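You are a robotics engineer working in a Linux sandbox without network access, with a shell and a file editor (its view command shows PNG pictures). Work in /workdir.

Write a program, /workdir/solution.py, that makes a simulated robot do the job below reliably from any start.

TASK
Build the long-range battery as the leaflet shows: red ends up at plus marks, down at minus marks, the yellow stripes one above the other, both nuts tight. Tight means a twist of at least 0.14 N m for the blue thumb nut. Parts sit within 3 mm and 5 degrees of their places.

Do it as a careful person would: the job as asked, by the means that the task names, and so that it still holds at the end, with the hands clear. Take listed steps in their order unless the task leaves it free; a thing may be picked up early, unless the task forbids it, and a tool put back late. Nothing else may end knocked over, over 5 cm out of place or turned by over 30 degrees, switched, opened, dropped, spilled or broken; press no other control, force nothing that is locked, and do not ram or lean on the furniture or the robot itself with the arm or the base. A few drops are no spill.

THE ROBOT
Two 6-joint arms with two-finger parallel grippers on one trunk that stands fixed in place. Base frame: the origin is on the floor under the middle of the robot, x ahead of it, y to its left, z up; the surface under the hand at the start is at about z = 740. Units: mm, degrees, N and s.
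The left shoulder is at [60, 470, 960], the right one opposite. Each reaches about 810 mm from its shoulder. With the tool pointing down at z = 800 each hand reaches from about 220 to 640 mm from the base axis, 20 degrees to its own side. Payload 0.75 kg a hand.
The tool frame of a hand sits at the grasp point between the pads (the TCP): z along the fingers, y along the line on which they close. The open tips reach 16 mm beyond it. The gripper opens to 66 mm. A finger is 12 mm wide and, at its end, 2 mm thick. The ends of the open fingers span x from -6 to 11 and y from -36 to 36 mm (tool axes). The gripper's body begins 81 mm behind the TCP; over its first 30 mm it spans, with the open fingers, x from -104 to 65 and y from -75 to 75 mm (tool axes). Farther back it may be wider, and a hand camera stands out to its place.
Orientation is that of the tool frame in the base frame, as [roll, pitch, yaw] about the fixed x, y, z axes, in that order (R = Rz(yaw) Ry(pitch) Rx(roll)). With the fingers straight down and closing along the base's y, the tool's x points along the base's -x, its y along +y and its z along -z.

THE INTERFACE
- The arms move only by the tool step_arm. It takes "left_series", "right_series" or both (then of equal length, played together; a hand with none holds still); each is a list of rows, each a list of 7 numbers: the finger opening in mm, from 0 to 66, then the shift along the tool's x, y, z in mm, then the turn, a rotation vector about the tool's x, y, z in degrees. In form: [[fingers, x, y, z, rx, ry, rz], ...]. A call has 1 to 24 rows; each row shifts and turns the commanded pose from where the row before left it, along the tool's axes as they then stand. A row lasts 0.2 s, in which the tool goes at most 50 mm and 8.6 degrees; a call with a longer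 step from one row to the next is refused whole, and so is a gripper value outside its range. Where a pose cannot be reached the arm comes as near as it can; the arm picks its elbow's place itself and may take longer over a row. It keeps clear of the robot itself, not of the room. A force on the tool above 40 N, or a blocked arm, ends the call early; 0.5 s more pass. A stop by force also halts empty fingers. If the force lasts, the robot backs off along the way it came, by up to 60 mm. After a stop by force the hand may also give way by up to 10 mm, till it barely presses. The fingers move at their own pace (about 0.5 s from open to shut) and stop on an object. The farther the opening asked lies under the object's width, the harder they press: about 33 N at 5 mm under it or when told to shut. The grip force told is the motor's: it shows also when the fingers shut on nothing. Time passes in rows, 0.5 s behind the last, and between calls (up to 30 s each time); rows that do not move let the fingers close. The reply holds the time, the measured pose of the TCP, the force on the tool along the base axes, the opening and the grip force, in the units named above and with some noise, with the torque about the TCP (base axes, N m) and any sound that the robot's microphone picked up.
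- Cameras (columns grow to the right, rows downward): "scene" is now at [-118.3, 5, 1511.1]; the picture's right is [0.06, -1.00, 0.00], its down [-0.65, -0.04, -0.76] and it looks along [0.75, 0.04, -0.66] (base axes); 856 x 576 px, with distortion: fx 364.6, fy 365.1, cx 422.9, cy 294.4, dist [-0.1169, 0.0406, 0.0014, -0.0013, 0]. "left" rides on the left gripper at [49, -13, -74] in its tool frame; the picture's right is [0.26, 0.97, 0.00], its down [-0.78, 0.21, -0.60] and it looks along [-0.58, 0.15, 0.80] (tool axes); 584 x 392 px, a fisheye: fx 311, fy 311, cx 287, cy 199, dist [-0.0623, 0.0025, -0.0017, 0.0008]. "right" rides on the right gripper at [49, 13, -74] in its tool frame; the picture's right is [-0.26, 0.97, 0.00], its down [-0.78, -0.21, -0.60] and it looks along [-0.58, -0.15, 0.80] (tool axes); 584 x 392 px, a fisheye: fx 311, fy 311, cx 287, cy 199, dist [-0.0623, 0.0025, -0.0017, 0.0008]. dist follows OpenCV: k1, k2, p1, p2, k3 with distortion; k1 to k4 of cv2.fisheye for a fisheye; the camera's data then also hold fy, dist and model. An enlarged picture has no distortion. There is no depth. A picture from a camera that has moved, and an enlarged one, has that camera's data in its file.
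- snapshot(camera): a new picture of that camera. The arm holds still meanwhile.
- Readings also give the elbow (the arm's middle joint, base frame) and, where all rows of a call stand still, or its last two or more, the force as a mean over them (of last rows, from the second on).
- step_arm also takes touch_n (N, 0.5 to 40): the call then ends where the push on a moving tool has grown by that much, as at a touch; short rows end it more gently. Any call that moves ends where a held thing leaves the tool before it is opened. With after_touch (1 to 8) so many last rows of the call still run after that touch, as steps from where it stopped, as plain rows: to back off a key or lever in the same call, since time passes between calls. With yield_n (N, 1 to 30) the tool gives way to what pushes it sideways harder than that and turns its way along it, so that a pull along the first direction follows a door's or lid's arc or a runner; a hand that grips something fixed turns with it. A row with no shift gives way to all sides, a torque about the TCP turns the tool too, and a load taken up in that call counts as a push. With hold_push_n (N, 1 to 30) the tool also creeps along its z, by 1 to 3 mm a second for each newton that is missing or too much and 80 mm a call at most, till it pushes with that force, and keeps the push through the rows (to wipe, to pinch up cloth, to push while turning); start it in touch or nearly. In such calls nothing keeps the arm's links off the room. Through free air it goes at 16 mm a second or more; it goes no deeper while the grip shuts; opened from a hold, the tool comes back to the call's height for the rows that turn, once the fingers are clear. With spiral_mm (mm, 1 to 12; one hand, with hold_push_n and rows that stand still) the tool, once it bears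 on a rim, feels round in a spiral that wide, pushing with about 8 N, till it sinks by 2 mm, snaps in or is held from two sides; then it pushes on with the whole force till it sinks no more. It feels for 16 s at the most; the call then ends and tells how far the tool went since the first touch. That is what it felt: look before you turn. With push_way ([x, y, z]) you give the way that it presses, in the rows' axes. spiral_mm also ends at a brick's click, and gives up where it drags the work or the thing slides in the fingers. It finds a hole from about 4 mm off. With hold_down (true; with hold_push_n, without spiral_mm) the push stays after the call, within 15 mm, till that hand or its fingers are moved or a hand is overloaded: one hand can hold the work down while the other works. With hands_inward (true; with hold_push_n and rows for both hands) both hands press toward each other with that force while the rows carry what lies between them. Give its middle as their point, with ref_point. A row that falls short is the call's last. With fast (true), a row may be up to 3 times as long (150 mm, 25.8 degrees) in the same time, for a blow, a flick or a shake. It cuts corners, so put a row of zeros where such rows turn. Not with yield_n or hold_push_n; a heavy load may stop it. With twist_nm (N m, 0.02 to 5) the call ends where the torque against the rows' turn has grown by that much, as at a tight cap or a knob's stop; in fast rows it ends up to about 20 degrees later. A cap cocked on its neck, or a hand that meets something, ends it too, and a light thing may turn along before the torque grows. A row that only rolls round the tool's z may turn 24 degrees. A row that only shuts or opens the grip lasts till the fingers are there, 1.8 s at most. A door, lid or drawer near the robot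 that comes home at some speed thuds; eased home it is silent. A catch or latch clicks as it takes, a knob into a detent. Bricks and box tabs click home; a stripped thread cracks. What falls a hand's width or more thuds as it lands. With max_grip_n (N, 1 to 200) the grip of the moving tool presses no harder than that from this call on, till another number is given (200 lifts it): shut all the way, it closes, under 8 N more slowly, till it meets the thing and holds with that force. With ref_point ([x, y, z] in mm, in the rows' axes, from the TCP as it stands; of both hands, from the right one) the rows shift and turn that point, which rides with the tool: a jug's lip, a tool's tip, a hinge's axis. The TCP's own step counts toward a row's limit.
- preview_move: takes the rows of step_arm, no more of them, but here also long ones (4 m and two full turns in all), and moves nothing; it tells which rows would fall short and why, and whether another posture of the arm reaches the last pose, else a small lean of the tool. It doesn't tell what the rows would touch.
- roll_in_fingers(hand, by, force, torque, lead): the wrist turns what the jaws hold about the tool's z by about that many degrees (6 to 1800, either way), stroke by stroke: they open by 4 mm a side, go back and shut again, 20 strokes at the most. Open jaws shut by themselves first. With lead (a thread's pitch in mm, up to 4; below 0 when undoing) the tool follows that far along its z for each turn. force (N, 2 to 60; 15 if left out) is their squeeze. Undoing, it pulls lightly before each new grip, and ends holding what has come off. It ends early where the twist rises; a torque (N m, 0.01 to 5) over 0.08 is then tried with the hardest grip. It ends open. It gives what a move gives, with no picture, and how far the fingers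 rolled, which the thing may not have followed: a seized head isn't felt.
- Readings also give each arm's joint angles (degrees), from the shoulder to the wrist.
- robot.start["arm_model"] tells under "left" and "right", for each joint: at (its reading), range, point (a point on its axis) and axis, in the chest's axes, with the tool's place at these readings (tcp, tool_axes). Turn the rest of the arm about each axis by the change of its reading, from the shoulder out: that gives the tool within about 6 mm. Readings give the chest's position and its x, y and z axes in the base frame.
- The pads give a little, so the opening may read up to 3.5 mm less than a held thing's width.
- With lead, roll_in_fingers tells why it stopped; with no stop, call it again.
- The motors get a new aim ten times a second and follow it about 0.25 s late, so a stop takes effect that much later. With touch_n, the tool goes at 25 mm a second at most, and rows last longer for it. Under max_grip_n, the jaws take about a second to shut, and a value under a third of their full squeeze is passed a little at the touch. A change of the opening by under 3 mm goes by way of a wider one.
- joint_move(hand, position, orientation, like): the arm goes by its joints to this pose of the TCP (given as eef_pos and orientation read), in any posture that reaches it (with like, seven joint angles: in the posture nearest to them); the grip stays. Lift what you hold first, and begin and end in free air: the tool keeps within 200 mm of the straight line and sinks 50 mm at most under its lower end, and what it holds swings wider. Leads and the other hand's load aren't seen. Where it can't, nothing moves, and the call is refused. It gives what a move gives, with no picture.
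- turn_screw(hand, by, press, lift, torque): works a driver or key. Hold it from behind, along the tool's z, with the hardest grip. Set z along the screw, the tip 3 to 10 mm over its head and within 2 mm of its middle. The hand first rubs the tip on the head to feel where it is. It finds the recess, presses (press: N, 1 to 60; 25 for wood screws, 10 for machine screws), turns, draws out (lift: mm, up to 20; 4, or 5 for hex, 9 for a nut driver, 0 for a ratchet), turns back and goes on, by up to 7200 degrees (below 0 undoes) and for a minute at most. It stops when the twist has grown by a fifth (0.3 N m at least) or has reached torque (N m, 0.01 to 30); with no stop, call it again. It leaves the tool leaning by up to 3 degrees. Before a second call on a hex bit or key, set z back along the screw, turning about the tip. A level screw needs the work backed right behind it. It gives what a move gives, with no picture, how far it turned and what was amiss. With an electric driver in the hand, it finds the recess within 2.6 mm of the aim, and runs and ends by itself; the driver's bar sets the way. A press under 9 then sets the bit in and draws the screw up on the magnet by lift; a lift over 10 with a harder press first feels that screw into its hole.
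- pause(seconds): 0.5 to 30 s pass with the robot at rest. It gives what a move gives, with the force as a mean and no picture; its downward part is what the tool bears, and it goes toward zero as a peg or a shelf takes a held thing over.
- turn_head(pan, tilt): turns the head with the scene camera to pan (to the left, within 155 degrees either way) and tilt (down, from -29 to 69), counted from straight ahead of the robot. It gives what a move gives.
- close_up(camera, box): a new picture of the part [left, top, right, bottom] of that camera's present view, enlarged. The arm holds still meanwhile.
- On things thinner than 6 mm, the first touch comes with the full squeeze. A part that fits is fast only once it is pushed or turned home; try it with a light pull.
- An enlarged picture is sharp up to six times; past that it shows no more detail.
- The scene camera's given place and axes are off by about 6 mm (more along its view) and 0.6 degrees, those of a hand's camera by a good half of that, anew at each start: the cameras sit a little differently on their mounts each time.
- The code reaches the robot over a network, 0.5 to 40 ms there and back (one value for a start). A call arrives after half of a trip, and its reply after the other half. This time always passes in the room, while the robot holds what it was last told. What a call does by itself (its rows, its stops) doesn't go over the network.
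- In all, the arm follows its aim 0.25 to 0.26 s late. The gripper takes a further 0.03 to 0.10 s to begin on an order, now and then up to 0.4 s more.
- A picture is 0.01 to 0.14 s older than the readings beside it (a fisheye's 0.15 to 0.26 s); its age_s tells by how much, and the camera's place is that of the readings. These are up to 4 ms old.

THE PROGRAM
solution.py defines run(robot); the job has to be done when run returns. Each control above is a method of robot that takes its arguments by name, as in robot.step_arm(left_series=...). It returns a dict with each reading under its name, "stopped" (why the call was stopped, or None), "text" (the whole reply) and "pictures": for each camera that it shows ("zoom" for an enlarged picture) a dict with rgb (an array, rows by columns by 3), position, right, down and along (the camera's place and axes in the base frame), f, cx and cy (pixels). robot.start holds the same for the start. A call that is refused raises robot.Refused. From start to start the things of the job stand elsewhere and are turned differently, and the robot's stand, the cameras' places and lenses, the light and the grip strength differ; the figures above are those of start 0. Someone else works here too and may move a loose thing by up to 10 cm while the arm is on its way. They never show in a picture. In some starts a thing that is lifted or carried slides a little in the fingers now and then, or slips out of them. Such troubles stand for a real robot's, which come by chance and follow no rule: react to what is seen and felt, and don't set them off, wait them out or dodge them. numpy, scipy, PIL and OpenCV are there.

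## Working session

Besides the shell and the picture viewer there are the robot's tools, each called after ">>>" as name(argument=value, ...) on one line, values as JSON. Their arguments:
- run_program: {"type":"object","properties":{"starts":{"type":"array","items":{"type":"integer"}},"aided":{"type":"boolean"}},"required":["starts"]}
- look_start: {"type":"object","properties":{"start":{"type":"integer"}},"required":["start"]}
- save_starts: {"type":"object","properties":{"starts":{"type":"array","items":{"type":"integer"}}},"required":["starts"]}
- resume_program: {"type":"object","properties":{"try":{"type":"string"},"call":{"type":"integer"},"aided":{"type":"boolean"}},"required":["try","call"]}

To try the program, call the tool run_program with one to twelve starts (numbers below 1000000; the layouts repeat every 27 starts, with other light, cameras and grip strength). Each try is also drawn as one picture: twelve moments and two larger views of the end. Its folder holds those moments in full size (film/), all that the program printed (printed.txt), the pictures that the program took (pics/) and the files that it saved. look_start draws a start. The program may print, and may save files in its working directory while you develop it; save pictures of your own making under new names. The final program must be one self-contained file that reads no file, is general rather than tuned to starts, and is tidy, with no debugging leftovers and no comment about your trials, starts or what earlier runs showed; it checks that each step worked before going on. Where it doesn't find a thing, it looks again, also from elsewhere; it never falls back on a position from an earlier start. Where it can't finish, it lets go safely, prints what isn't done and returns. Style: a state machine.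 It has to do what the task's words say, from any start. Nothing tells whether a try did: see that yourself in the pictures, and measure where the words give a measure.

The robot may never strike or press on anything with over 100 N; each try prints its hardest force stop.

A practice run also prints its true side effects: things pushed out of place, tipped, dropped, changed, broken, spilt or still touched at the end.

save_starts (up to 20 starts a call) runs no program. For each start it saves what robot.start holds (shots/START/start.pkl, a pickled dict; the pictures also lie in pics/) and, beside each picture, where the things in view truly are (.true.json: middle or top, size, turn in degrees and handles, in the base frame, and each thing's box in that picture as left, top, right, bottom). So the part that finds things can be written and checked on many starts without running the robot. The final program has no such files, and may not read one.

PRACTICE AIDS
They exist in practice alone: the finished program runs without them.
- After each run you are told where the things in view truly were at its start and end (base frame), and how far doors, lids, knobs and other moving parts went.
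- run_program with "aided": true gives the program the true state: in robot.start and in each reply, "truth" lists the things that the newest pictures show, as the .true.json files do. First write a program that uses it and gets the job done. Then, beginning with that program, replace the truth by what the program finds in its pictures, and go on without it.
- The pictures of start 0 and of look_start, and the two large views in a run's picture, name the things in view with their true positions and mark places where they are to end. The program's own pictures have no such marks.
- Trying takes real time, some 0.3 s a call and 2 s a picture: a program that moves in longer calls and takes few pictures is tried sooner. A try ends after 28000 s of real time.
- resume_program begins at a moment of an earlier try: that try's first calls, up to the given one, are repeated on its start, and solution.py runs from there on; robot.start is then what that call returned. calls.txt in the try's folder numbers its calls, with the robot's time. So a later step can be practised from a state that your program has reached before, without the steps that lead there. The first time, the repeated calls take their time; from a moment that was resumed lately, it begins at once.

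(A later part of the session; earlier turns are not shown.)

```bash
cd /workdir; cat src/d_scene.py src/e_arm.py
```

```text
# ---------------------------------------------------------------- the map of the bench

GRID_STEP = 2.0
GRID = np.stack(np.meshgrid(np.arange(170, 800, GRID_STEP), np.arange(-500, 680, GRID_STEP), indexing="ij"), -1)
SMALL, LARGE = (0.1, 0.1, 0.1, 5, 5, 0.1), (0.1, 0.1, 3, 7, 7, 8)      # how far a first guess may be off


def ramp(value, start, end):
    return np.clip((value - start) / (end - start), 0, 1)


def gap(a, b):
    """Level distance between two poses."""
    return norm(a[:2, 3] - b[:2, 3])


def grid_index(points):
    return np.rint((np.asarray(points)[..., :2] - GRID[0, 0]) / GRID_STEP).astype(np.int32)


def value_at(image, points):
    index = grid_index(points).clip(0, np.array(image.shape) - 1)
    return image[index[..., 0], index[..., 1]]


def colour_maps(view):
    """How much each pixel looks like the table, or like one of the parts' colours."""
    def basis(pixels):
        u, v = np.moveaxis(pixels / 400 - 1, -1, 0)
        return np.stack([u ** 0, u, v, u * u, u * v, v * v], -1)

    logs = np.log(view.rgb + 4)
    pixels = view.pixels(apply(inv(view.frame), box(range(270, 670, 8), range(-420, 570, 8), (TABLE,))))
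    pixels = pixels[view.inside(pixels)]
    samples = view.colours(pixels[None], logs)[0]
    plain = norm(samples - np.median(samples, 0), axis=1) < 0.4
    for _ in range(4):
        fit = np.linalg.lstsq(basis(pixels[plain]), samples[plain], rcond=None)[0]
        plain = norm(samples - basis(pixels) @ fit, axis=1) < 0.2
    table = basis(np.stack(np.meshgrid(*map(np.arange, view.size)), -1)) @ fit
    relative = (logs - table.clip(samples[plain].min(0), samples[plain].max(0))).astype(np.float32)
    light, red, blue = relative.mean(2), relative[..., 0] - relative[..., 1], relative[..., 2] - relative[..., 1]
    hue, relief = np.hypot(red, blue), light - cv2.GaussianBlur(light, (0, 0), 3)
    return {"table": ramp(light, -0.6, -0.4) * ramp(hue, 0.22, 0.12) * ramp(relief, -0.1, -0.04),
            "dark": ramp(light, -0.45, -0.7) * ramp(hue, 0.4, 0.25),
            "red": ramp(red, 0.35, 0.7) * ramp(blue, -0.35, -0.2),
            "teal": ramp(red, -0.12, -0.3) * ramp(blue, 0.35, 0.2),
            "blue": ramp(blue, 0.25, 0.45) * ramp(red, -0.2, -0.4),
            "wood": ramp(blue, -0.14, -0.28) * ramp(red, 0.75, 0.55) * ramp(red, 0.02, 0.12)}


def patch(image, outer, inner=None, yaw=0.0):
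    """Mean of a map over a disc (radius) or a rectangle (half sides), less an inner one."""
    reach = int(norm(np.atleast_1d(outer)) / GRID_STEP) + 1
    steps = np.arange(-reach, reach + 1) * GRID_STEP
    points = np.stack(np.meshgrid(steps, steps, indexing="ij"), -1) @ turn((0, 0, yaw))[:2, :2]

    def within(size):
        return norm(points, axis=2) <= size if np.isscalar(size) else (np.abs(points) <= size).all(2)

    kernel = (within(outer) & ~(within(inner) if inner else np.False_)).astype(np.float32)
    return cv2.filter2D(image, -1, kernel / kernel.sum())


def peaks(scores, least, apart, count):
    """Places and yaws of the best scores; `scores` holds a map for each yaw."""
    stack, found = np.array(list(scores.values())), []
    best, yaws = stack.max(0), np.array(list(scores))[stack.argmax(0)]
    while len(found) < count and best.max() > least:
        at = np.unravel_index(best.argmax(), best.shape)
        found.append(level(*GRID[at], TABLE, yaws[at]))
        best[norm(GRID - GRID[at], axis=2) < apart] = 0
    return found


class Survey:
    """Finds the things on the table: their colours propose places, their edges confirm them."""

    def __init__(self, views):
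        self.views, self.maps = views, [colour_maps(view) for view in views]

    def layer(self, z, *colours):
        """These colours as they appear on the level plane z above the table."""
        total, weight = np.zeros(GRID.shape[:2], np.float32), np.full(GRID.shape[:2], 1e-3, np.float32)
        points = np.dstack([GRID, np.full(GRID.shape[:2], TABLE + z)])
        for view, maps in zip(self.views, self.maps):
            pixels = view.pixels(apply(inv(view.frame), points))
            seen = view.inside(pixels)
            total += seen * view.colours(pixels, np.minimum(sum(maps[name] for name in colours), 1))
            weight += seen
        return total / weight

    def facing(self, place):
        """The view that shows a place most nearly in its middle."""
        return min(self.views, key=lambda view: np.abs(
            view.pixels(apply(inv(view.frame), place[:3, 3])) / view.size - 0.5).max())

    def fit(self, shape, guess, spread=SMALL, search=0, blockers=()):
        """The match of a shape near a guess; `found` is its pose, brought along the line of sight
        to the height of the guess."""
        view = self.facing(guess)
        back = inv(view.frame)

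        def grounded(seen):
            ray = view.frame[:3, :3] @ seen[:3, 3]
            seen = view.frame @ seen
            return pose(ray * (guess[2, 3] - seen[2, 3]) / ray[2]) @ seen

        start = grounded(slid(view, shape, back @ guess, search, step=2)[0]) if search else guess
        match = Match(view, shape, back @ start, spread, 9, moved(blockers, back))
        match.found = grounded(match.pose)
        return match

    def confirm(self, shape, guesses, least, *options, **more):
        """The poses, best first, at which the shape fits with at least that quality."""
        matches = [self.fit(shape, guess, *options, **more) for guess in guesses]
        return [match.found for match in sorted(matches, key=Match.merit, reverse=True) if match.quality() >= least]

    def plates(self, z, *colours):
        """Where something of the size of the holder or the lid shows, either way round."""
        inside, dark = self.layer(z, *colours), self.layer(z, "dark")
        scores = {yaw: patch(inside, (57, 34), yaw=yaw) - patch(dark, (80, 57), (68, 45), yaw)
                  for yaw in range(0, 180, 6)}
        return [at @ level(0, 0, 0, yaw) for at in peaks(scores, 0.45, 70, 4) for yaw in (0, 180)]

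    def holder(self, shape, last):
        """The holder with all that is built into it, or None."""
        found = [] if last is None else self.confirm(shape, [last], 0.6, LARGE, 16)
        if not found and last is not None:
            found = self.confirm(shape, [last @ level(0, 0, 0, yaw) for yaw in range(-48, 49, 6)], 0.55, LARGE, 110)
        found = found or self.confirm(shape, self.plates(14, "dark", "red", "teal"), 0.45, LARGE, 40)
        return found[0] if found else None

    def loose_things(self, holder, assembly):
        """The racks and the parts that stand upright outside the holder."""
        wood, blue = self.layer(14, "wood"), self.layer(8, "blue")
        scores = {yaw: patch(wood, (66, 26), yaw=yaw) - patch(wood, (84, 44), (74, 34), yaw)
                  for yaw in range(0, 180, 6)}
        racks = self.confirm(RACK.shape, peaks(scores, 0.35, 50, 2), 0.25, (0.1, 0.1, 3, 5, 5, 0.1))
        lids = [at for at in self.plates(6, "dark", "teal") if gap(at, holder) > 70]
        screens = moved(assembly, holder)
        things = [Thing(RACK, at) for at in racks]
        things += [Thing(LID, at) for at in self.confirm(LID.shape, lids, 0.55, LARGE, blockers=screens)[:1]]
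        sleeve = patch(self.layer(30, "teal") + self.layer(50, "teal"), 7) / 2
        for hole in [rack @ level(x, 0, SOCKET_FLOOR) for rack in racks for x in RACK_HOLES]:
            if value_at(sleeve, hole[:3, 3]) > 0.6:
                found = self.confirm(RED_DOWN.shape, [hole], 0.4, blockers=moved(RACK.shape[:1], raised(hole, -5)))
                things += [Thing(RED_DOWN, at) for at in found]
        sleeve = patch(self.layer(5, "teal") + self.layer(25, "teal"), 7) / 2
        cap = patch(self.layer(68, "red"), 10, 5)
        cells = peaks({0: np.minimum(sleeve, cap) + sleeve * cap}, 0.6, 19, 12)
        nuts = peaks({0: patch(blue, 9) - 2 * patch(blue, 22, 16)}, 0.3, 18, 8)
        for kind, guesses, least in ((RED_UP, cells, 0.45), (NUT, nuts, 0.4)):
            for at in self.confirm(kind.shape, guesses, least, blockers=screens):
                outside = (np.abs(apply(inv(holder), at[:3, 3])[:2]) > (63, 40)).any()
                if outside and all(gap(at, thing.pose) > 15 for thing in things):
                    things.append(Thing(kind, at))
        return things

    def fallen(self, kind, screens):
        """Cells or nuts that lie on their side."""
        if kind is NUT:
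            scores, yaws = {0: patch(self.layer(10, "blue"), 6)}, range(0, 180, 15)
        else:
            body, yaws = self.layer(14, "teal", "red"), (0, 180)
            scores = {yaw: patch(body, (32, 8), yaw=yaw) - patch(body, (46, 22), (40, 16), yaw)
                      for yaw in range(0, 180, 4)}
        guesses = [at @ level(0, 0, 0, yaw) for at in peaks(scores, 0.5, 20, 4) for yaw in yaws]
        found = self.confirm(moved(kind.shape, kind.lying()), guesses, 0.55, (0.1, 0.1, 5, 5, 5, 2), blockers=screens)
        return [Thing(kind, at @ kind.lying()) for at in found]


class Ground:
    """The table apart from the job's things: how far each place is from its edges and from
    other objects, and a slope over whatever stands at the back, the leaflet above all."""

    def __init__(self, survey, things, before):
        clutter = (survey.layer(0, "table") < 0.75).astype(np.uint8)
        self.clutter = clutter = clutter & before.clutter if before else clutter
        for thing in things:
            eye, points = survey.facing(thing.pose).frame[:3, 3], thing.cloud()
            shadow = eye + (points - eye) * (TABLE - eye[2]) / (points[:, 2:] - eye[2])
            outline = cv2.convexHull(grid_index(np.vstack([points, shadow]))[:, ::-1].copy())
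            cv2.fillConvexPoly(clutter, outline, 0)
            cv2.polylines(clutter, [outline], True, 0, 9)
        _, labels, sizes, _ = cv2.connectedComponentsWithStats(cv2.dilate(clutter, np.ones((3, 3))))
        large = (sizes[:, 2:4].max(1) * GRID_STEP > 70)[labels] & (labels > 0)
        self.room = GRID_STEP * cv2.distanceTransform((~large).astype(np.uint8), cv2.DIST_L2, 3)
        back = np.maximum.accumulate(large & (GRID[..., 0] > 560), axis=0).astype(np.uint8)
        self.depth = GRID_STEP * cv2.morphologyEx(back, cv2.MORPH_CLOSE, np.ones((1, 41))).cumsum(0)
        behind = ((self.depth > 0) & (self.depth < 90))[::4, ::8]
        self.backdrop = np.c_[GRID[::4, ::8][behind] - (15, 0), TABLE + 3.2 * self.depth[::4, ::8][behind]]

    def bears(self, thing):
        """False for what is merely drawn on the leaflet."""
        return value_at(self.depth, thing.pose[:3, 3]) < 20


# ---------------------------------------------------------------- one arm

JOINT_LOW = np.array([-170, -80, 22, -100, 14, -168])
JOINT_HIGH = np.array([170, 78, 150, 100, 122, 168])
FRICTION = np.array([0.32, 0.68, 0.42, 0.2, 0.12, 0.22])
SAG = np.array([0, 0.12, 0.12, 0.45, 0.5, 0])
ERROR_SPREAD = np.array([1, 1, 1, 3, 3, 3, 12, 12, 4, 0.4, 0.4])


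class Trouble(Exception):
    """A step did not work out; the job goes on from a fresh look."""


class Link:
    """Calls the robot and keeps its newest readings."""

    def __init__(self, robot):
        self.robot, self.readings = robot, dict(robot.start)

    def call(self, name, **arguments):
        try:
            reply = getattr(self.robot, name)(**arguments)
        except self.robot.Refused as refusal:
            raise Trouble(f"{name} was refused: {refusal}") from None
        self.readings.update(reply)
        return reply

    def close_up(self, camera, corners):
        return View(self.call("close_up", camera=camera, box=[int(v) for v in corners])["pictures"]["zoom"])


class Arm:
    """Kinematics and motion.  Joints: heading, shoulder, elbow, roll, pitch and spin.

    The readings come from the motors; `error` (joint offsets, shift and tilt of the shoulder)
    turns them into the true pose.  The soft joints stop short of their command by FRICTION
    and sag under the hand's weight.
    """

    def __init__(self, link, side):
        self.link, self.side = link, side
        start = link.robot.start
        model = start["arm_model"][side]
        points = np.vstack([model["point"], model["tcp"]])[[1, 3, 5, 7]]
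        self.shoulder = points[0] + start["chest position"]
        self.lengths = norm(np.diff(points, axis=0), axis=1)
        self.lens = Lens(start["pictures"][side])
        self.mount = inv(self.reading()) @ self.lens.frame
        self.error, self.calibrated_at = np.zeros(11), None
        self.bias = np.zeros(6)
        self.breakaway = {way: np.array([0.5, 0, 0.65]) for way in (-1, 1)}
        self.command = self.centre = self.joints
        self.opening = self.read("grip_width")

    def read(self, name):
        return self.link.readings[f"{self.side}_{name}"]

    def reading(self):
        rotation = Rotation.from_euler("xyz", self.read("orientation"), degrees=True)
        return pose(self.read("eef_pos"), rotation.as_matrix())

    def chain(self, joints):
        upper = turn((0, 0, joints[0])) @ turn((0, joints[1], 0))
        fore = upper @ turn((0, joints[2], 0))
        hand = fore @ turn((0, 0, joints[3])) @ turn((0, joints[4], 0)) @ turn((0, 0, joints[5]))
        return pose(self.shoulder + self.lengths @ np.array([upper[:, 2], fore[:, 2], hand[:, 2]]), hand)

    def angles(self, tools):
        """Inverse of chain, for one pose or many; beyond the reach the elbow comes out straight."""
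        a, b, c = self.lengths
        x, y, z = (tools[..., :3, 3] - c * tools[..., :3, 2] - self.shoulder).T
        elbow = np.arccos(np.clip((x * x + y * y + z * z - a * a - b * b) / (2 * a * b), -1, 1))
        shoulder = np.arctan2(np.hypot(x, y), z) - np.arctan2(b * np.sin(elbow), a + b * np.cos(elbow))
        heading = np.arctan2(y, x)
        hand = Rotation.from_euler("zy", -np.array([heading, shoulder + elbow]).T).as_matrix() @ tools[..., :3, :3]
        wrist = [np.arctan2(hand[..., 1, 2], hand[..., 0, 2]), np.arccos(np.clip(hand[..., 2, 2], -1, 1)),
                 np.arctan2(hand[..., 2, 1], -hand[..., 2, 0])]
        return np.degrees([heading, shoulder, elbow, *wrist]).T

    def base(self):
        return pose(self.shoulder + self.error[6:9], turn((*self.error[9:], 0))) @ pose(-self.shoulder)

    def true(self, joints):
        return self.base() @ self.chain(joints + self.error[:6])

    def solve(self, tools):
        return self.angles(inv(self.base()) @ tools) - self.error[:6]

    @property
    def joints(self):
        return self.angles(self.reading())

    @property
    def tool(self):
        return self.true(self.joints)

    def heading(self, place):
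        return np.degrees(np.arctan2(*(place[:2, 3] - self.shoulder[:2])[::-1]))

    def within_reach(self, tool):
        """That pose, drawn toward the shoulder as far as the elbow needs."""
        while self.solve(tool)[2] < JOINT_LOW[2]:
            tool = pose(-3 * turn((0, 0, self.heading(tool)))[:, 0]) @ tool
        return tool

    def jacobian(self, joints, point):
        """How far a point of the tool goes for a degree of each joint."""
        places = np.array([apply(self.true(joints + step), point) for step in np.eye(7, 6) * 0.01])
        return (places[:6] - places[6]).T / 0.01

    def balance(self, joints):
        """The command that pushes no joint away from these angles."""
        return joints + self.bias + SAG * self.jacobian(joints, (0, 0, -100))[2]

    def calibrate(self, sightings, place):
        """Sets `error` from joint angles and the poses, in the tool frame, of a thing at that place."""
        def misfit(error):
            self.error = error
            offs = [inv(place) @ self.true(joints) @ seen for joints, seen in sightings]
            return np.concatenate([error / ERROR_SPREAD]
                                  + [np.r_[turn_of(off[:3, :3]) / 0.15, off[:3, 3] / 0.4] for off in offs])

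        self.error = least_squares(misfit, self.error).x

    def jump(self, tool):
        """A move by the joints through free air, after which the command is known exactly."""
        command = self.balance(self.solve(tool))
        target = self.chain(command)
        reply = self.link.call(
            "joint_move", hand=self.side, position=target[:3, 3].tolist(), like=self.read("joint angles"),
            orientation=Rotation.from_matrix(target[:3, :3]).as_euler("xyz", degrees=True).tolist())
        self.command = self.centre = command
        self.heed(reply)

    def heed(self, reply, harmless=()):
        """Tells whether a move ran to its end.  A stop is a trouble, unless for a harmless reason."""
        if reply["stopped"]:
            self.command, self.centre = self.joints, self.balance(self.joints)
            if not any(reason in reply["stopped"] for reason in harmless):
                raise Trouble(reply["stopped"])
        return not reply["stopped"]

    def send(self, steps, harmless=(), **options):
        rows = [[float(self.opening), *map(float, step)] for step in steps]
        calls = [{self.side + "_series": rows[first:first + 24], **options} for first in range(0, len(rows), 24)]
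        return all(self.heed(self.link.call("step_arm", **call), harmless) for call in calls)

    def play(self, commands):
        """Sends joint commands as rows, split where a step would be too long."""
        rows = []
        for command in commands:
            for count in itertools.count(int(np.abs(command - self.command).max() / 8) + 1):
                poses = [self.chain(joints) for joints in np.linspace(self.command, command, count + 1)]
                steps = [inv(a) @ b for a, b in zip(poses, poses[1:])]
                steps = np.array([np.r_[step[:3, 3], turn_of(step[:3, :3])] for step in steps])
                if (norm(steps.reshape(-1, 2, 3), axis=2) < (36, 8.3)).all():
                    break
            rows.extend(steps)
            self.command = command
        self.send(rows)

    def spin(self, angle, step=23.5, **options):
        """Turns the last joint to that angle; tells whether it got there."""
        change = angle - self.command[5]
        count = int(abs(change) / step) + 1
        self.command, self.centre = np.r_[self.command[:5], angle], np.r_[self.centre[:5], angle]
        return self.send([(0, 0, 0, 0, 0, change / count)] * count, ("torque grew", "left the tool"), **options)

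    def twist(self, change):
        """Turns the last joint a little further and reads the torque against it."""
        self.spin(self.command[5] + change)
        return self.read("moment")[2]

    def follow(self, path, free=True):
        """Goes through joint waypoints, leading each joint by its friction."""
        commands, way = [], np.zeros(6)
        start = anchor = self.joints
        for joints in path:
            moving = np.abs(joints - anchor) > 0.15
            way, anchor = np.where(moving, np.sign(joints - anchor), way), np.where(moving, joints, anchor)
            commands.append(self.balance(joints) + FRICTION * way)
        self.centre = self.balance(path[-1])
        self.play(commands + commands[-1:])
        if free and path[-1][2] > 45:
            lag = (np.abs(self.joints - start) > 1) * np.clip(path[-1] - self.joints, -0.6, 0.6)
            self.bias = np.clip(self.bias + 0.2 * lag, -0.6, 0.6)

    def move(self, *tools, step=32.0, free=True):
        """Takes the TCP along straight lines through these poses."""
        path = [self.joints]
        for tool in tools:
            first, last = path[-1], self.solve(self.within_reach(tool))
            start, end = self.true(first), self.true(last)
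            count = int(max(norm(end[:3, 3] - start[:3, 3]) / step, np.abs(last - first).max() / 6.5)) + 1
            for share in np.arange(1, count + 1) / count:
                joints = first + share * (last - first)
                between = pose(start[:3, 3] + share * (end - start)[:3, 3], self.true(joints)[:3, :3])
                exact = self.solve(between)
                path.append(exact if np.abs(exact - joints).max() < 45 and exact[2] > 15 else joints)
        self.follow(path[1:], free)

    def lift(self, height, **options):
        self.move(raised(self.tool, height), **options)

    def hold(self, change=(0, 0, 0)):
        """The command that keeps the wrist as it is and pushes the first three joints by so much."""
        return np.r_[self.balance(self.joints)[:3] + change, self.centre[3:]]

    def lower(self, change):
        """Turns the shoulder alone."""
        lead = FRICTION[1] * np.sign(change)
        self.play([self.hold((0, lead + share * change, 0)) for share in (0.3, 0.6, 0.85, 1, 1)])

    def aim(self, tip, goal, tolerance=0.55):
        """Trims the heading and the elbow by short pulses, till the shoulder alone would lower
        the tip onto the goal.  Returns the miss that it found at first."""
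        def needs():
            speeds = self.jacobian(self.joints, tip)[:, :3]
            need = np.linalg.solve(speeds, goal - apply(self.tool, tip))
            return need, np.abs(need) * norm(speeds - np.outer(speeds[:, 1], speeds[2] / speeds[2, 1]), axis=0)

        need, miss = needs()
        first = norm(miss)
        for _ in range(12):
            if not 0.2 < need[1] < 1.3:
                self.lower(need[1] - 0.65)
                need, miss = needs()
                continue
            if norm(miss) < tolerance:
                break
            way, wanted = np.where(miss > 0.6 * tolerance, np.sign(need), 0), np.minimum(np.abs(need), 0.7)
            kick = way * (np.where(way > 0, self.breakaway[1], self.breakaway[-1]) + 1.15 * wanted)
            self.play([self.hold(share * kick) for share in (0, 1, 0.3)])
            before, (need, miss) = need, needs()
            gone = (before - need) * way
            short = np.where(gone < 0.3 * wanted, np.maximum(wanted, 0.1), wanted - gone)
            for side, values in self.breakaway.items():
                values[:] = np.clip(values + (way == side) * np.clip(0.7 * short, -0.15, 0.15), 0.25, 1.3)
        return first

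    def dip(self, tip, z):
        """Lowers the tip to a height by the shoulder alone; tells how far it stays above it."""
        self.lower((z - apply(self.tool, tip)[2]) / self.jacobian(self.joints, tip)[2, 1])
        return apply(self.tool, tip)[2] - z

    def grip(self, opening):
        self.opening = opening
        self.send(np.zeros((3, 6)))
        return self.read("grip_width")

    def picture(self, points, widest=170):
        """An enlarged picture from the hand's camera, at rest, that shows these points."""
        self.link.call("pause", seconds=0.5)
        pixels = self.lens.pixels(apply(inv(self.tool @ self.mount), points))
        centre = (pixels.min(0) + pixels.max(0)) / 2
        half = np.clip(np.ptp(pixels, axis=0).max() / 2 + 12, 90, widest) * np.array([1, 0.25])
        centre = np.clip(centre, half, self.lens.size - half)
        view = self.link.close_up(self.side, np.r_[centre - half, centre + half])
        view.frame = self.tool @ self.mount
        return view

    def locate(self, view, shape, guesses, spread, search=0.0, blockers=()):
        """The best fit of a shape in a picture just taken; `found` is its pose on the bench."""
        camera, matches = view.frame, []
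        screens = moved(fingers(self.read("grip_width")), inv(self.mount)) + moved(blockers, inv(camera))
        for guess in guesses:
            guess = inv(camera) @ guess
            if search:
                guess = slid(view, shape, guess, min(170, search * view.focal[0] / guess[2, 3]), screens)[0]
            matches.append(Match(view, shape, guess, spread, 24 if spread[0] > 2 else 12, screens))
        match = max(matches, key=Match.merit)
        match.found = camera @ match.pose
        return match

    def find_camera(self):
        """Sets the camera's mount by where it sees the fingers."""
        shape = fingers(self.read("grip_width"))
        view = self.picture(apply(self.tool, box((0, 8), (-36, 36), (10,))))
        match = Match(view, shape, slid(view, shape, inv(self.mount), 80)[0], (0.5, 0.5, 0.5, 4, 4, 4))
        if match.quality() > 0.35:
            self.mount = inv(match.pose)
        return match.quality() > 0.35
```

```bash
cd /workdir; cat src/f_plan.py; cat build.py devtail.py x4.py lib.py t19.py
```

```text
# ---------------------------------------------------------------- planning

BARRED, REGRASP = 1000.0, 14.0
SPINS = np.array([level(0, 0, 0, yaw) for yaw in range(0, 360, 15)])


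def clearance(tools, solids, points):
    """For each pose of the tool, how far its solids stay from the points."""
    if len(tools):
        points = points[norm(points - tools[:, :3, 3].mean(0), axis=1) < 230]
    if not len(tools) or not len(points):
        return np.full(len(tools), 99.0)
    planes = np.vstack([part.planes for part in solids]).astype(np.float32)
    starts = np.cumsum([0] + [len(part.planes) for part in solids[:-1]])
    depths = (planes @ inv(tools).astype(np.float32)) @ np.c_[points, np.ones(len(points))].T.astype(np.float32)
    return np.min([part.max(1).min(1) for part in np.split(depths, starts[1:], axis=1)], axis=0)


class Move:
    """One carry: an arm takes a thing, turned as `source`, with a grasp, and puts it at `target`."""

    def __init__(self, cost, arm, kind, grasp, source, target, place):
        self.cost, self.arm, self.kind, self.grasp = cost, arm, kind, grasp
        self.source, self.target, self.place = source, target, place


def cheapest(moves):
    return min(moves, key=lambda move: move.cost)


class Planner:
    """Chooses arms, grasps and free spots by the strain on the joints and the room round the hand.

    After a failure, `shuffle` adds chance to the costs, so that another way gets its turn.
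    """

    def __init__(self, arms, ground, shuffle=0.0):
        self.arms, self.ground, self.shuffle = arms, ground, shuffle
        self.random, self.hands = np.random.default_rng(int(100 * shuffle)), {}

    def costs(self, arm, tools, opening, others, fine=False):
        """What each of these poses of the tool costs; fine work wants a well bent elbow."""
        if opening not in self.hands:
            self.hands[opening] = fingers(opening) + HAND_BODY
        solids, joints = self.hands[opening], arm.solve(tools)
        elbow, roll, pitch, spin = joints[:, 2:].T
        lean = np.degrees(np.arccos(np.clip(-tools[:, 2, 2], -1, 1)))
        cost = ((ramp(elbow, 50, 22) * (7 if fine else 3.5)) ** 2 + (roll / 35) ** 2 + (lean / 28) ** 2
                + (2.5 * ramp(pitch, 32, 14)) ** 2 + (spin / 150) ** 2 + self.shuffle * self.random.random(len(tools)))
        corners = np.vstack([part.points for part in solids])
        heights = tools[:, 2, :3] @ corners.T + tools[:, 2, 3:] - TABLE
        able = ((joints > JOINT_LOW) & (joints < JOINT_HIGH)).all(1) & (heights.min(1) > 0)
        cloud = np.vstack([np.zeros((0, 3))] + [thing.cloud() for thing in others])
        room = np.minimum(clearance(tools[able], solids, cloud), heights[able][:, corners[:, 2] < 0].min(1))
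        cost[able] += (np.maximum((11 if fine else 16) - room, 0) / 2.2) ** 2 + BARRED * (room < 1.5)
        cost[able] += (4 * ramp(clearance(tools[able], solids, self.ground.backdrop), 30, 0)) ** 2
        return np.where(able, cost, 2 * BARRED)

    def options(self, kind, grasps, at, others, fine=False):
        """For each arm and grasp, the least cost of holding a part there, and how it is then turned."""
        turned = at @ SPINS if kind.round else at[None]
        if kind is NUT and tilt_of(at) > 45:        # either face may end up on top
            turned = np.vstack([turned, turned @ pose((0, 0, NUT_HEIGHT), FLIP[:3, :3])])
        tools = (turned[:, None] @ grasps).reshape(-1, 4, 4)
        on_stud = kind is NUT and fine
        cost = np.array([self.costs(arm, tools, kind.openings[fine], [] if on_stud else others, fine)
                         for arm in self.arms])
        if on_stud:
            cost += BARRED * (tools[:, 2, 2] > -0.997) + [(arm.solve(tools)[:, 5] + 140) / 60 for arm in self.arms]
        cost += REGRASP * (grasps[:, 2, 2] > -0.5) if kind.round else 3 * grasps[:, 1, 1] ** 2
        if kind is LID and fine:    # the lid must not hide the holder from the camera
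            cost += REGRASP * (grasps[:, 1, 1] ** 2 + ramp(grasps[:, 2, 0], -0.25, 0.1))
        cost = cost.reshape(len(self.arms), len(turned), -1)
        return cost.min(1), turned[cost.argmin(1)]

    def join(self, kind, grasps, taking, leaving, place=None):
        total = taking[0] + leaving[0]
        best = np.unravel_index(total.argmin(), total.shape)
        return Move(total[best], self.arms[best[0]], kind, grasps[best[1]], taking[1][best], leaving[1][best], place)

    def crowding(self, kind, spots, others):
        """The cost of standing a part on each of these spots of the table."""
        feet = kind.cloud[:, :2][cv2.convexHull(kind.cloud[:, :2].astype(np.float32), returnPoints=False).ravel()]
        feet = np.vstack([np.linspace(feet, np.roll(feet, 1, axis=0), 6).reshape(-1, 2), (0, 0)])
        feet = feet @ spots[:, :2, :2].transpose(0, 2, 1) + spots[:, None, :2, 3]
        free = np.ones(GRID.shape[:2], np.uint8)
        for thing in others:
            cv2.fillConvexPoly(free, cv2.convexHull(grid_index(thing.cloud())[:, ::-1].copy()), 0)
        apart = GRID_STEP * value_at(cv2.distanceTransform(free, cv2.DIST_L2, 3), feet).min(1)
        edge = value_at(self.ground.room, feet).min(1)
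        return (4 * ramp(apart, 60, 16)) ** 2 + (4 * ramp(edge, 55, 16)) ** 2 + BARRED * (np.minimum(apart, edge) < 16)

    def spots(self, kind, others):
        """Free spots near the robot where a part can be stood and taken anew, with their costs."""
        yaws = (0,) if kind.round else range(0, 360, 30)
        spots = np.array([level(x, y, TABLE, yaw) for x in range(300, 560, 50) for y in range(-350, 401, 50)
                          for yaw in yaws])
        return [(spot, cost) for spot, cost in zip(spots, self.crowding(kind, spots, others)) if cost < 10]

    def by_way_of_table(self, kind, grasps, taking, source, leavings, others):
        """The best first leg to a spot from which the part can be built in."""
        legs = []
        for spot, cost in self.spots(kind, others):
            there = self.options(kind, grasps, spot, others)
            leg = self.join(kind, grasps, taking, there)
            if leg.cost < BARRED:
                again = there if grasps is kind.grasps else self.options(kind, kind.grasps, spot, others)
                onward = min(self.join(kind, kind.grasps, again, leaving).cost for leaving in leavings)
                leg.cost += REGRASP + cost + onward + gap(source, spot) / 200
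                legs.append(leg)
        return legs

    def direct(self, things, parts, places, holder):
        """For each part and place, the move that builds it straight in; and the options behind them."""
        kind = parts[0].kind
        takings = [self.options(kind, kind.grasps, part.pose, [t for t in things if t is not part]) for part in parts]
        others = [thing for thing in things if thing is not parts[0] or len(parts) > 1]
        leavings = [self.options(kind, kind.grasps, holder @ place, others, True) for place in places]
        moves = [[self.join(kind, kind.grasps, taking, leaving, place) for leaving, place in zip(leavings, places)]
                 for taking in takings]
        return moves, takings, leavings

    @staticmethod
    def share_out(moves):
        """The moves that give each part its own place at the least cost in all."""
        cap = BARRED if moves[0][0].kind is RED_DOWN else 3 * REGRASP
        pairs = zip(*linear_sum_assignment(np.minimum([[move.cost for move in row] for row in moves], cap)))
        return [(part, moves[part][place]) for part, place in pairs]

    def next_move(self, things, parts, places, holder):
        moves, takings, leavings = self.direct(things, parts, places, holder)
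        index, move = min(self.share_out(moves), key=lambda pair: pair[1].cost)
        part = parts[index]
        if move.cost < REGRASP + 6 or part.kind is RED_DOWN:
            return move
        others = [thing for thing in things if thing is not part]
        return cheapest(moves[index] + self.by_way_of_table(part.kind, part.kind.grasps, takings[index], part.pose,
                                                            leavings, others))

    def onward(self, things, load, held, places, holder):
        """The move for a part that the one arm holds already."""
        kind, grasps, taking = load.kind, inv(held)[None], (np.zeros((1, 1)), load.pose[None, None])
        moves = [self.join(kind, grasps, taking, self.options(kind, grasps, holder @ place, things, True), place)
                 for place in places]
        if kind is not RED_DOWN or not places:
            for spot, cost in self.spots(kind, things):
                moves.append(self.join(kind, grasps, taking, self.options(kind, grasps, spot, things)))
                moves[-1].cost += REGRASP + cost + gap(spot, holder) / 40
        return cheapest(moves)

    def work_spot(self, loose, holder, built, steps):
        """The move that takes the holder to where the rest of the job is easiest, or None."""
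        spots = np.array([level(x, y, TABLE, yaw) for yaw in range(0, 180, 15)
                          for x in range(270, 480, 10) for y in range(-200, 201, 10)])
        crowding = self.crowding(HOLDER, spots, loose)
        left, right = (norm(spots[:, :2, 3] - arm.shoulder[:2], axis=1) for arm in self.arms)
        rough = crowding + np.min([toll + ((near - 490).clip(0) / 25) ** 2 + ((far - 560).clip(0) / 30) ** 2
                                   for near, far, toll in ((right, left, 0), (left, right, 2 * REGRASP))], axis=0)
        taking = self.options(HOLDER, HOLDER.grasps, holder, loose + [thing.within(holder) for thing in built])
        moves = []
        for group in np.split(np.arange(len(spots)), 12):
            for _ in range(2):
                index = group[rough[group].argmin()]
                group = group[norm(spots[group, :2, 3] - spots[index, :2, 3], axis=1) > 45]
                for spot in (spots[index], spots[index] @ SPINS[12]) if rough[index] < BARRED else ():
                    move = self.join(HOLDER, HOLDER.grasps, taking, self.options(HOLDER, HOLDER.grasps, spot, loose))
                    if move.cost < BARRED:
                        move.cost += REGRASP * (1 + 2 * len(built)) + crowding[index]
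                        move.cost += self.outlook(loose, spot, built, steps)
                        moves.append(move)
        at_edge = ramp(value_at(self.ground.room, holder[:3, 3]), 60, 30)
        staying = self.outlook(loose, holder, built, steps) + 30 * at_edge
        return cheapest(moves) if moves and cheapest(moves).cost < staying else None

    def outlook(self, loose, spot, built, steps):
        """What the remaining steps would cost with the holder on that spot."""
        things, total = loose + [Thing(HOLDER, spot)] + [thing.within(spot) for thing in built], 0.0
        for kind, places in steps:
            parts = [thing for thing in loose if thing.kind is kind]
            if parts:
                moves, _, leavings = self.direct(things, parts, places, spot)
                detour = np.inf if kind is RED_DOWN else 1.5 * REGRASP + max(each[0].min() for each in leavings)
                total += sum(min(move.cost, detour) for _, move in self.share_out(moves))
            things = [thing for thing in things if thing not in parts] + [Thing(kind, spot @ at) for at in places]
        return total

    def viewpoint(self, arm, things, point, distance, yaw, lean):
        """A pose of the hand, about so turned from its heading, whose camera looks at a point."""
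        ways = np.array(list(itertools.product(range(-60, 61, 15), LEANS)))
        tools = np.array([pinch(point, (-10, 0, distance), arm.heading(pose(point)) + a, b) for a, b in ways])
        cost = self.costs(arm, np.array([raised(tool, -15) for tool in tools]), arm.opening, things)
        return tools[(0.3 * cost + np.abs(ways - (yaw, lean)) @ (1 / 15, 1 / 8)).argmin()]
import glob,sys
s=''.join(open(f).read() for f in sorted(glob.glob('/workdir/src/[a-y]_*.py')))
if len(sys.argv)>1:
    t=open('/workdir/devtail.py').read()
    if len(sys.argv)>2 and sys.argv[2]!='-': t=t.replace('RESUME = None','RESUME = %r'%('/workdir/'+sys.argv[2]))
    s+=t
    if len(sys.argv)>3: s+=open(sys.argv[3]).read()
open('/workdir/solution.py','w').write(s); compile(s,'solution.py','exec'); print(len(s.splitlines()),'lines')


# ---- development harness
import pickle, os, time, glob
np.set_printoptions(precision=1, suppress=True, linewidth=220)
RESUME = None
class _Log:
    def __init__(s, robot): s.r=robot; s.n=0; s.Refused=robot.Refused; s.start=robot.start; s.f=open('log.pkl','wb')
    def __getattr__(s, name):
        f=getattr(s.r,name)
        def g(**kw):
            r=f(**kw); s.n+=1
            pickle.dump((s.n,name,kw,{k:v for k,v in r.items() if k!='pictures'}),s.f); s.f.flush()
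            if r.get('stopped') or r.get('sound'): _p('!!',name,(r.get('stopped') or '')[:90],r.get('sound') or '')
            return r
        return g
_out=open('dev.txt','w'); _J=[None]
def _p(*a):
    j=_J[0]; _print(f"#{j.link.robot.n} t{j.link.readings.get('t',0):.0f}",*a,file=_out,flush=True)
_print=print
def print(*a): _print(*a); _p('PRINT',*a)
def _overlay(m):
    im=np.ascontiguousarray((255*(m.view.rgb[...,::-1].clip(0,255)/255.)**0.7).astype(np.uint8))
    if len(m.good):
        for p,g in zip(m.edges.pixels,m.good): cv2.circle(im,(int(p[0]+.5),int(p[1]+.5)),1,(0,255,0) if g else (0,0,255),-1)
    return im
_locate=Arm.locate
def _loc(self,view,shape,guesses,spread,search=0.0,blockers=()):
    import sys
    m=_locate(self,view,shape,guesses,spread,search,blockers); who=sys._getframe(1).f_code.co_name; d=inv(guesses[0])@m.found
    _p(' see',who,f'q{m.quality():.2f} n{len(m.good)} s{search:.0f}',m.found[:3,3],'d',(m.found-guesses[0])[:3,3],turn_of(d[:3,:3]))
    cv2.imwrite(f'o{self.link.robot.n:03d}_{who}.jpg',_overlay(m)); return m
Arm.locate=_loc
def _wrap(cls,name,show):
    f=getattr(cls,name)
    def g(self,*a,**k):
        n=_J[0].link.robot.n; r=f(self,*a,**k); show(self,r,a,k,_J[0].link.robot.n-n); return r
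    g.__name__=name; setattr(cls,name,g)
_wrap(Arm,'aim',lambda s,r,a,k,n:_p(f'  aim {r:.1f} calls {n} elbow {s.joints[2]:.0f}',s.bias.round(2).tolist()))
_wrap(Arm,'dip',lambda s,r,a,k,n:_p(f'  dip {r:.1f}'))
_wrap(Arm,'calibrate',lambda s,r,a,k,n:_p('  cal',s.error))
_wrap(Arm,'find_camera',lambda s,r,a,k,n:_p('  mount',r,s.mount[:3,3]))
_wrap(Arm,'grip',lambda s,r,a,k,n:a[0]==0 and _p('  grip',r,'at',s.tool[:3,3]))
_wrap(Arm,'spin',lambda s,r,a,k,n:k and _p('  spin',r,f'{s.joints[5]:.0f}','Mz',s.read('moment')[2],'g',s.read('grip_width'),'trim',_J[0].trim[:3].round(2).tolist(),'yaw',round(yaw_of(_J[0].frame),1)))
_wrap(Arm,'twist',lambda s,r,a,k,n:_p('  twist',r,'g',s.read('grip_width')))
def _miss(j):
    pad,tool=j.over_nut(); return j.arm.tool[:3,:3].T@(apply(tool,pad)-apply(j.arm.tool,pad))
_wrap(Job,'release_nut',lambda s,r,a,k,n:_p('   miss',_miss(s),'trim',s.trim[:3].round(2).tolist(),'holder',s.frame[:2,3],round(yaw_of(s.frame),1)))
_wrap(Job,'sight_holder',lambda s,r,a,k,n:a[0]==6 and _p('   parts',[round(float(r.quality(f'part {i}')),2) for i in range(len(s.built))],'yaw',round(yaw_of(s.frame),1)))
def _dump(job,name):
    link=job.link; job.link=None
    for a in job.arms: a.link=None
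    class P(pickle.Pickler):
        def persistent_id(s,o):
            if isinstance(o,Kind): return ('k',o.name)
            if isinstance(o,type) and o.__name__ in globals() and o.__module__==Job.__module__: return ('c',o.__name__)
            if o is job: return ('j','')
            if getattr(o,'__self__',None) is job: return ('m',o.__name__)
    try: P(open(f's{link.robot.n:04d}_{name}.pkl','wb')).dump(dict(job.__dict__))
    except Exception as e: _print('dump',e)
    job.link=link
    for a in job.arms: a.link=link
def _load(job,f):
    class U(pickle.Unpickler):
        def persistent_load(s,i):
            return {'k':lambda:[k for k in globals().values() if isinstance(k,Kind) and k.name==i[1]][0],'c':lambda:globals()[i[1]],'j':lambda:job,'m':lambda:getattr(job,i[1])}[i[0]]()
    job.__dict__.update(U(open(f,'rb')).load())
def _state(name):
    f=getattr(Job,name)
    def g(self):
        _p('STATE',name,self.arm.side); _dump(self,name); r=f(self)
        if name in('survey','search'): _p('  holder',self.holder[:2,3],round(yaw_of(self.holder)),[(t.kind.name[:5],*t.pose[:2,3].round().astype(int).tolist()) for t in self.loose])
        if name=='choose' and r.__name__ in('fetch','carry','calibrate'):
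            m=self.move; _p('  move',m.kind.name,m.arm.side,f'c{m.cost:.0f}',m.source[:3,3],m.arm.solve(m.source@m.grasp).round(),'->',m.target[:3,3],m.arm.solve(m.target@m.grasp).round(),None if m.place is None else m.place[:2,3])
        return r
    g.__name__=name; setattr(Job,name,g)
for _n in 'prepare survey choose calibrate fetch carry set_down insert start_nut reach_nut run_down tighten inspect recover give_up search review'.split():
    if hasattr(Job,_n): _state(_n)
def run(robot):
    robot=_Log(robot)
    if RESUME:
        job=Job.__new__(Job); _J[0]=job; _load(job,RESUME); job.link=Link(robot)
        for a in job.arms: a.link=job.link
        job.link.call('pause',seconds=.5); job.prepare=getattr(job,os.path.basename(RESUME)[6:-4])
    else: job=Job(robot); _J[0]=job
    job.run()
def _truth(job,tag):
    a=job.arm; mz=a.read('moment')[2]; F=a.read('wrist_force')
    r=job.link.call('close_up',camera=job.arm.side,box=[230,200,390,240])
    th=r['truth']; th=th['things'] if isinstance(th,dict) and 'things' in th else th
    if isinstance(th,dict): th=[t for v in th.values() for t in (v['things'] if isinstance(v,dict) else v)]
    h=[t for t in th if t['name']=='cell holder'][0]; l=[t for t in th if t['name']=='contact lid'][0]
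    ns=sorted([t for t in th if t['name']=='blue thumb nut'],key=lambda t:t['centre'][1])
    if not hasattr(job,'h0'): job.h0=h; _p(ns)
    _p(tag,f"j6 {a.joints[5]:.0f} err {a.command[5]-a.joints[5]:.2f} Mz",mz,'F',F,'g',a.read('grip_width'),f"z {a.tool[2,3]:.1f} H",h['centre'][:2],h['yaw'],'lid t',l['tilt'],'rel',[round(wrap(n['yaw']-h['yaw']),1) for n in ns])
    return h['yaw']
_load0=_load
def _load(job,f):
    _load0(job,f); job.over_place=False; job.missed=[]; job.twists={}; job.ground=None
    job.screwing.append(job.screwing[0])
_wrap(Arm,'twist',lambda s,r,a,k,n:s.opening==0 and _truth(_J[0],'      '))
_wrap(Job,'follow_holder',lambda s,r,a,k,n:s.arm.opening==0 and _p('        miss',_miss(s)))
Job.survey=lambda s:None
import glob,json,pickle,sys,os
for f in sorted(glob.glob('/workdir/src/[a-y]_*.py')): exec(compile(open(f).read(),f,'exec'))
from mont import mont
np.set_printoptions(precision=2,suppress=True,linewidth=200)
def data(f):
    d=json.load(open(f+'.json')); d['rgb']=cv2.imread(f+'.png')[...,::-1].copy(); return d
def view(f): return View(data(f))
def overlay(ms,k=1):
    ms=ms if isinstance(ms,list) else [ms]
    im=np.ascontiguousarray((255*(ms[0].view.rgb[...,::-1].clip(0,255)/255.)**0.7).astype(np.uint8))
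    for m in ms:
      if len(m.good):
        for p,g in zip(m.edges.pixels,m.good): cv2.circle(im,(int(p[0]+.5),int(p[1]+.5)),1,(0,255,0) if g else (0,0,255),-1)
    return im
def calibrate(views,Ts,make,p,free,spans=(4,3,3,3,3),spread=(3,3,3,10,10,10),groups=None,loose=1.0):
    """joint fit of shape parameters and poses; groups: views sharing a pose"""
    p=dict(p); groups=groups or list(range(len(views))); Ts=list(Ts); nf=len(free)
    for span in spans:
        N=nf+6*len(Ts); H=np.zeros((N,N)); b=np.zeros(N); allr=[]
        H[:nf,:nf]+=np.eye(nf)*0.3
        for g in range(len(Ts)): H[nf+6*g:nf+6*g+6,nf+6*g:nf+6*g+6]+=np.diag(1/np.array(spread,float)**2)
        for vi,(v,g) in enumerate(zip(views,groups)):
            T=Ts[g]; sh=make(p,vi); e=Edges(v,sh,T,spacing=3); o,ex,st=e.profiles(v,span)
            pick=(st/(1+(o/(2*e.slack[:,None]*loose))**2)).argmax(1); ar=np.arange(len(e)); sure=st[ar,pick]; t=np.where(sure>0,ex[ar,pick],0)
            c=e.slack*loose*max(1,span/3); w=sure/(1+(t/c)**2)**2/c**2; allr+=list(np.abs(t[sure>.15]))
            J=np.zeros((len(e),N)); J[:,nf+6*g:nf+6*g+6]=e.jacobian
            from scipy.spatial import cKDTree
            for k,name in enumerate(free):
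                sh2=make(dict(p,**{name:p[name]+0.02}),vi)
                for pi,(A,B) in enumerate(zip(sh,sh2)):
                    sel=e.part==pi
                    if not sel.any() or np.allclose(A.points,B.points): continue
                    n=len(A.points); ii,jj=np.triu_indices(n,1); P=e.points[sel]
                    a=A.points[ii]; d=A.points[jj]-a; L2=(d*d).sum(1)+1e-12
                    if n>40:
                        uv=v.pixels(apply(T,A.points)); od=cv2.convexHull(uv.astype(np.float32),returnPoints=False).ravel(); ii,jj=od,np.roll(od,-1); a=A.points[ii]; d=A.points[jj]-a; L2=(d*d).sum(1)+1e-12
                    s=(((P[:,None]-a)*d).sum(2)/L2).clip(0,1); dist=norm(a+d*s[...,None]-P[:,None],axis=2)+1e-7*np.sqrt(L2); m=dist.argmin(1); s=s[np.arange(len(P)),m][:,None]
                    P2=B.points[ii[m]]*(1-s)+B.points[jj[m]]*s; P1=A.points[ii[m]]*(1-s)+A.points[jj[m]]*s
                    J[sel,k]=((v.pixels(apply(T,P2))-v.pixels(apply(T,P1)))*e.normals[sel]).sum(1)/0.02
            H+=J.T@(J*w[:,None]); b+=J.T@(w*t)
        x=np.linalg.solve(H,b)
        for k,name in enumerate(free): p[name]+=x[k]
        Ts=[T@pose(x[nf+6*g+3:nf+6*g+6],turn(x[nf+6*g:nf+6*g+3])) for g,T in enumerate(Ts)]
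    print({k:round(float(v),2) for k,v in p.items()},'median res',round(float(np.median(allr)),3))
    return p,Ts
def state(f):
    class Job: pass
    job=Job()
    class U(pickle.Unpickler):
        def persistent_load(s,i):
            return {'k':lambda:[k for k in globals().values() if isinstance(k,Kind) and k.name==i[1]][0],'c':lambda:globals()[i[1]],'j':lambda:job,'m':lambda:i[1]}[i[0]]()
    d=U(open(f,'rb')).load(); job=globals()['Job'].__new__(globals()['Job']); job.__dict__.update(d); return job
def pics(run,camera=None):
    return [f[:-5] for f in sorted(glob.glob(f'/workdir/runs/{run}/pics/*_zoom.json'),key=lambda f:int(os.path.basename(f).split('_')[0]))]
import pickle,sys,numpy as np
def log(run):
    f=open(f'runs/{run}/log.pkl','rb'); out=[]
    while 1:
        try: out.append(pickle.load(f))
        except EOFError: return out
if __name__=='__main__':
  for run,side,a in (('030_start3','right',668),('030_start0','left',626),('030_start5','right',601)):
    L=log(run)
    print(run,'idle',[r[side+'_moment'][2] for n,nm,kw,r in L if a<n<=a+8])
    for n,nm,kw,r in L:
        if a+20<n<a+62 and nm=='step_arm' and r[side+'_grip_width']<20: print(n,r[side+'_finger_force'],r[side+'_wrist_force'],r[side+'_moment'],r[side+'_grip_width'],r[side+'_joint angles'][-1],r[side+'_eef_pos'])
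```

```bash
cd /workdir; ls runs | tail -8; grep -E "see sight_holder|miss|j6|PRINT" runs/034*/dev.txt | cut -c1-200 | head -90
```

```text
030_start0
030_start1
030_start3
030_start5
031_start3
032_start3
033_start3
034_start3
#13 t1053  see sight_holder q0.92 n743 s4 [296.4  24.3 739.8] d [-0.   0.5  0.3] [-0.1  0.1 -0. ]
#13 t1053    miss [ 0.1 -2.1 -3.5] trim [0.0, 0.0, 0.0] holder [296.4  24.3] -94.7
#18 t1058  see sight_holder q0.93 n752 s4 [296.4  24.3 739.9] d [ 0.  -0.1  0.1] [ 0.  0. -0.]
#18 t1058    miss [ 1.  -0.1 -2.8] trim [0.13, -0.25, 0.03] holder [296.4  24.3] -94.7
#21 t1061        j6 -116 err 1.14 Mz 0.16 F [-0.4, -0.2, -0.9] g 17.7 z 838.9 H [290.0, 25.0] -96.0 lid t 0 rel [-1.0, 72.0]
#23 t1062  see sight_holder q0.76 n486 s4 [295.2  23.2 739.6] d [-1.1 -1.1 -0.3] [ 0.  -0.1 -1.2]
#23 t1062         miss [ 0.9  0.1 -2.4]
#25 t1063        j6 -70 err 1.08 Mz 0.21 F [-0.7, 1.1, -0.1] g 17.7 z 839.1 H [290.0, 23.0] -98.0 lid t 0 rel [-44.0, 72.0]
#27 t1064  see sight_holder q0.87 n395 s4 [295.1  21.2 740. ] d [-0.2 -1.9  0.4] [-0.2 -0.2 -2. ]
#27 t1064         miss [ 1.1 -0.4 -2.8]
#29 t1066        j6 -25 err 1.01 Mz 0.18 F [-1.8, -2.4, 0.5] g 17.5 z 839.1 H [289.0, 23.0] -99.0 lid t 0 rel [-54.0, 72.0]
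#31 t1067  see sight_holder q0.74 n532 s4 [294.2  21.1 739.3] d [-0.9 -0.1 -0.7] [ 0.   0.1 -0.8]
#31 t1067         miss [-1.3 -0.6 -2. ]
#33 t1068        j6 21 err 0.96 Mz 0.13 F [-0.7, -0.9, -0.7] g 17.7 z 839.4 H [289.0, 23.0] -99.0 lid t 0 rel [-70.0, 72.0]
#35 t1070  see sight_holder q0.81 n262 s4 [294.5  20.8 739.1] d [ 0.3 -0.4 -0.2] [-0.  -0.1 -0.2]
#35 t1070         miss [-1.2 -0.6 -1.6]
#37 t1071        j6 66 err 0.93 Mz 0.14 F [2.4, 2.5, 0.9] g 17.7 z 839.6 H [289.0, 23.0] -100.0 lid t 0 rel [-76.0, 72.0]
#39 t1072  see sight_holder q0.91 n541 s4 [294.1  21.  739.7] d [-0.3  0.2  0.6] [ 0.   0.2 -0.3]
#39 t1072         miss [ 1.4 -0.3 -1.8]
#41 t1074        j6 112 err 0.90 Mz 0.17 F [0.6, 0.5, -0.2] g 17.2 z 839.1 H [290.0, 30.0] -105.0 lid t 0 rel [-77.0, 72.0]
#43 t1075  see sight_holder q0.45 n688 s4 [293.1  20.9 739.5] d [-1.1 -0.1 -0.2] [ 0.2  0.3 -4.6]
#43 t1075         miss [ 1.6 -6.4 -1.9]
#45 t1077        j6 155 err 0.00 Mz -0.06 F [-1.1, -1.6, -0.2] g 0.0 z 839.4 H [293.0, 42.0] -105.0 lid t 0 rel [-77.0, 72.0]
#50 t1084  see sight_holder q0.14 n724 s4 [290.3  22.9 741.8] d [-2.8  2.   2.3] [-0.1 -0.  -0.3]
#50 t1084 PRINT tighten: the holder is not where it was
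```

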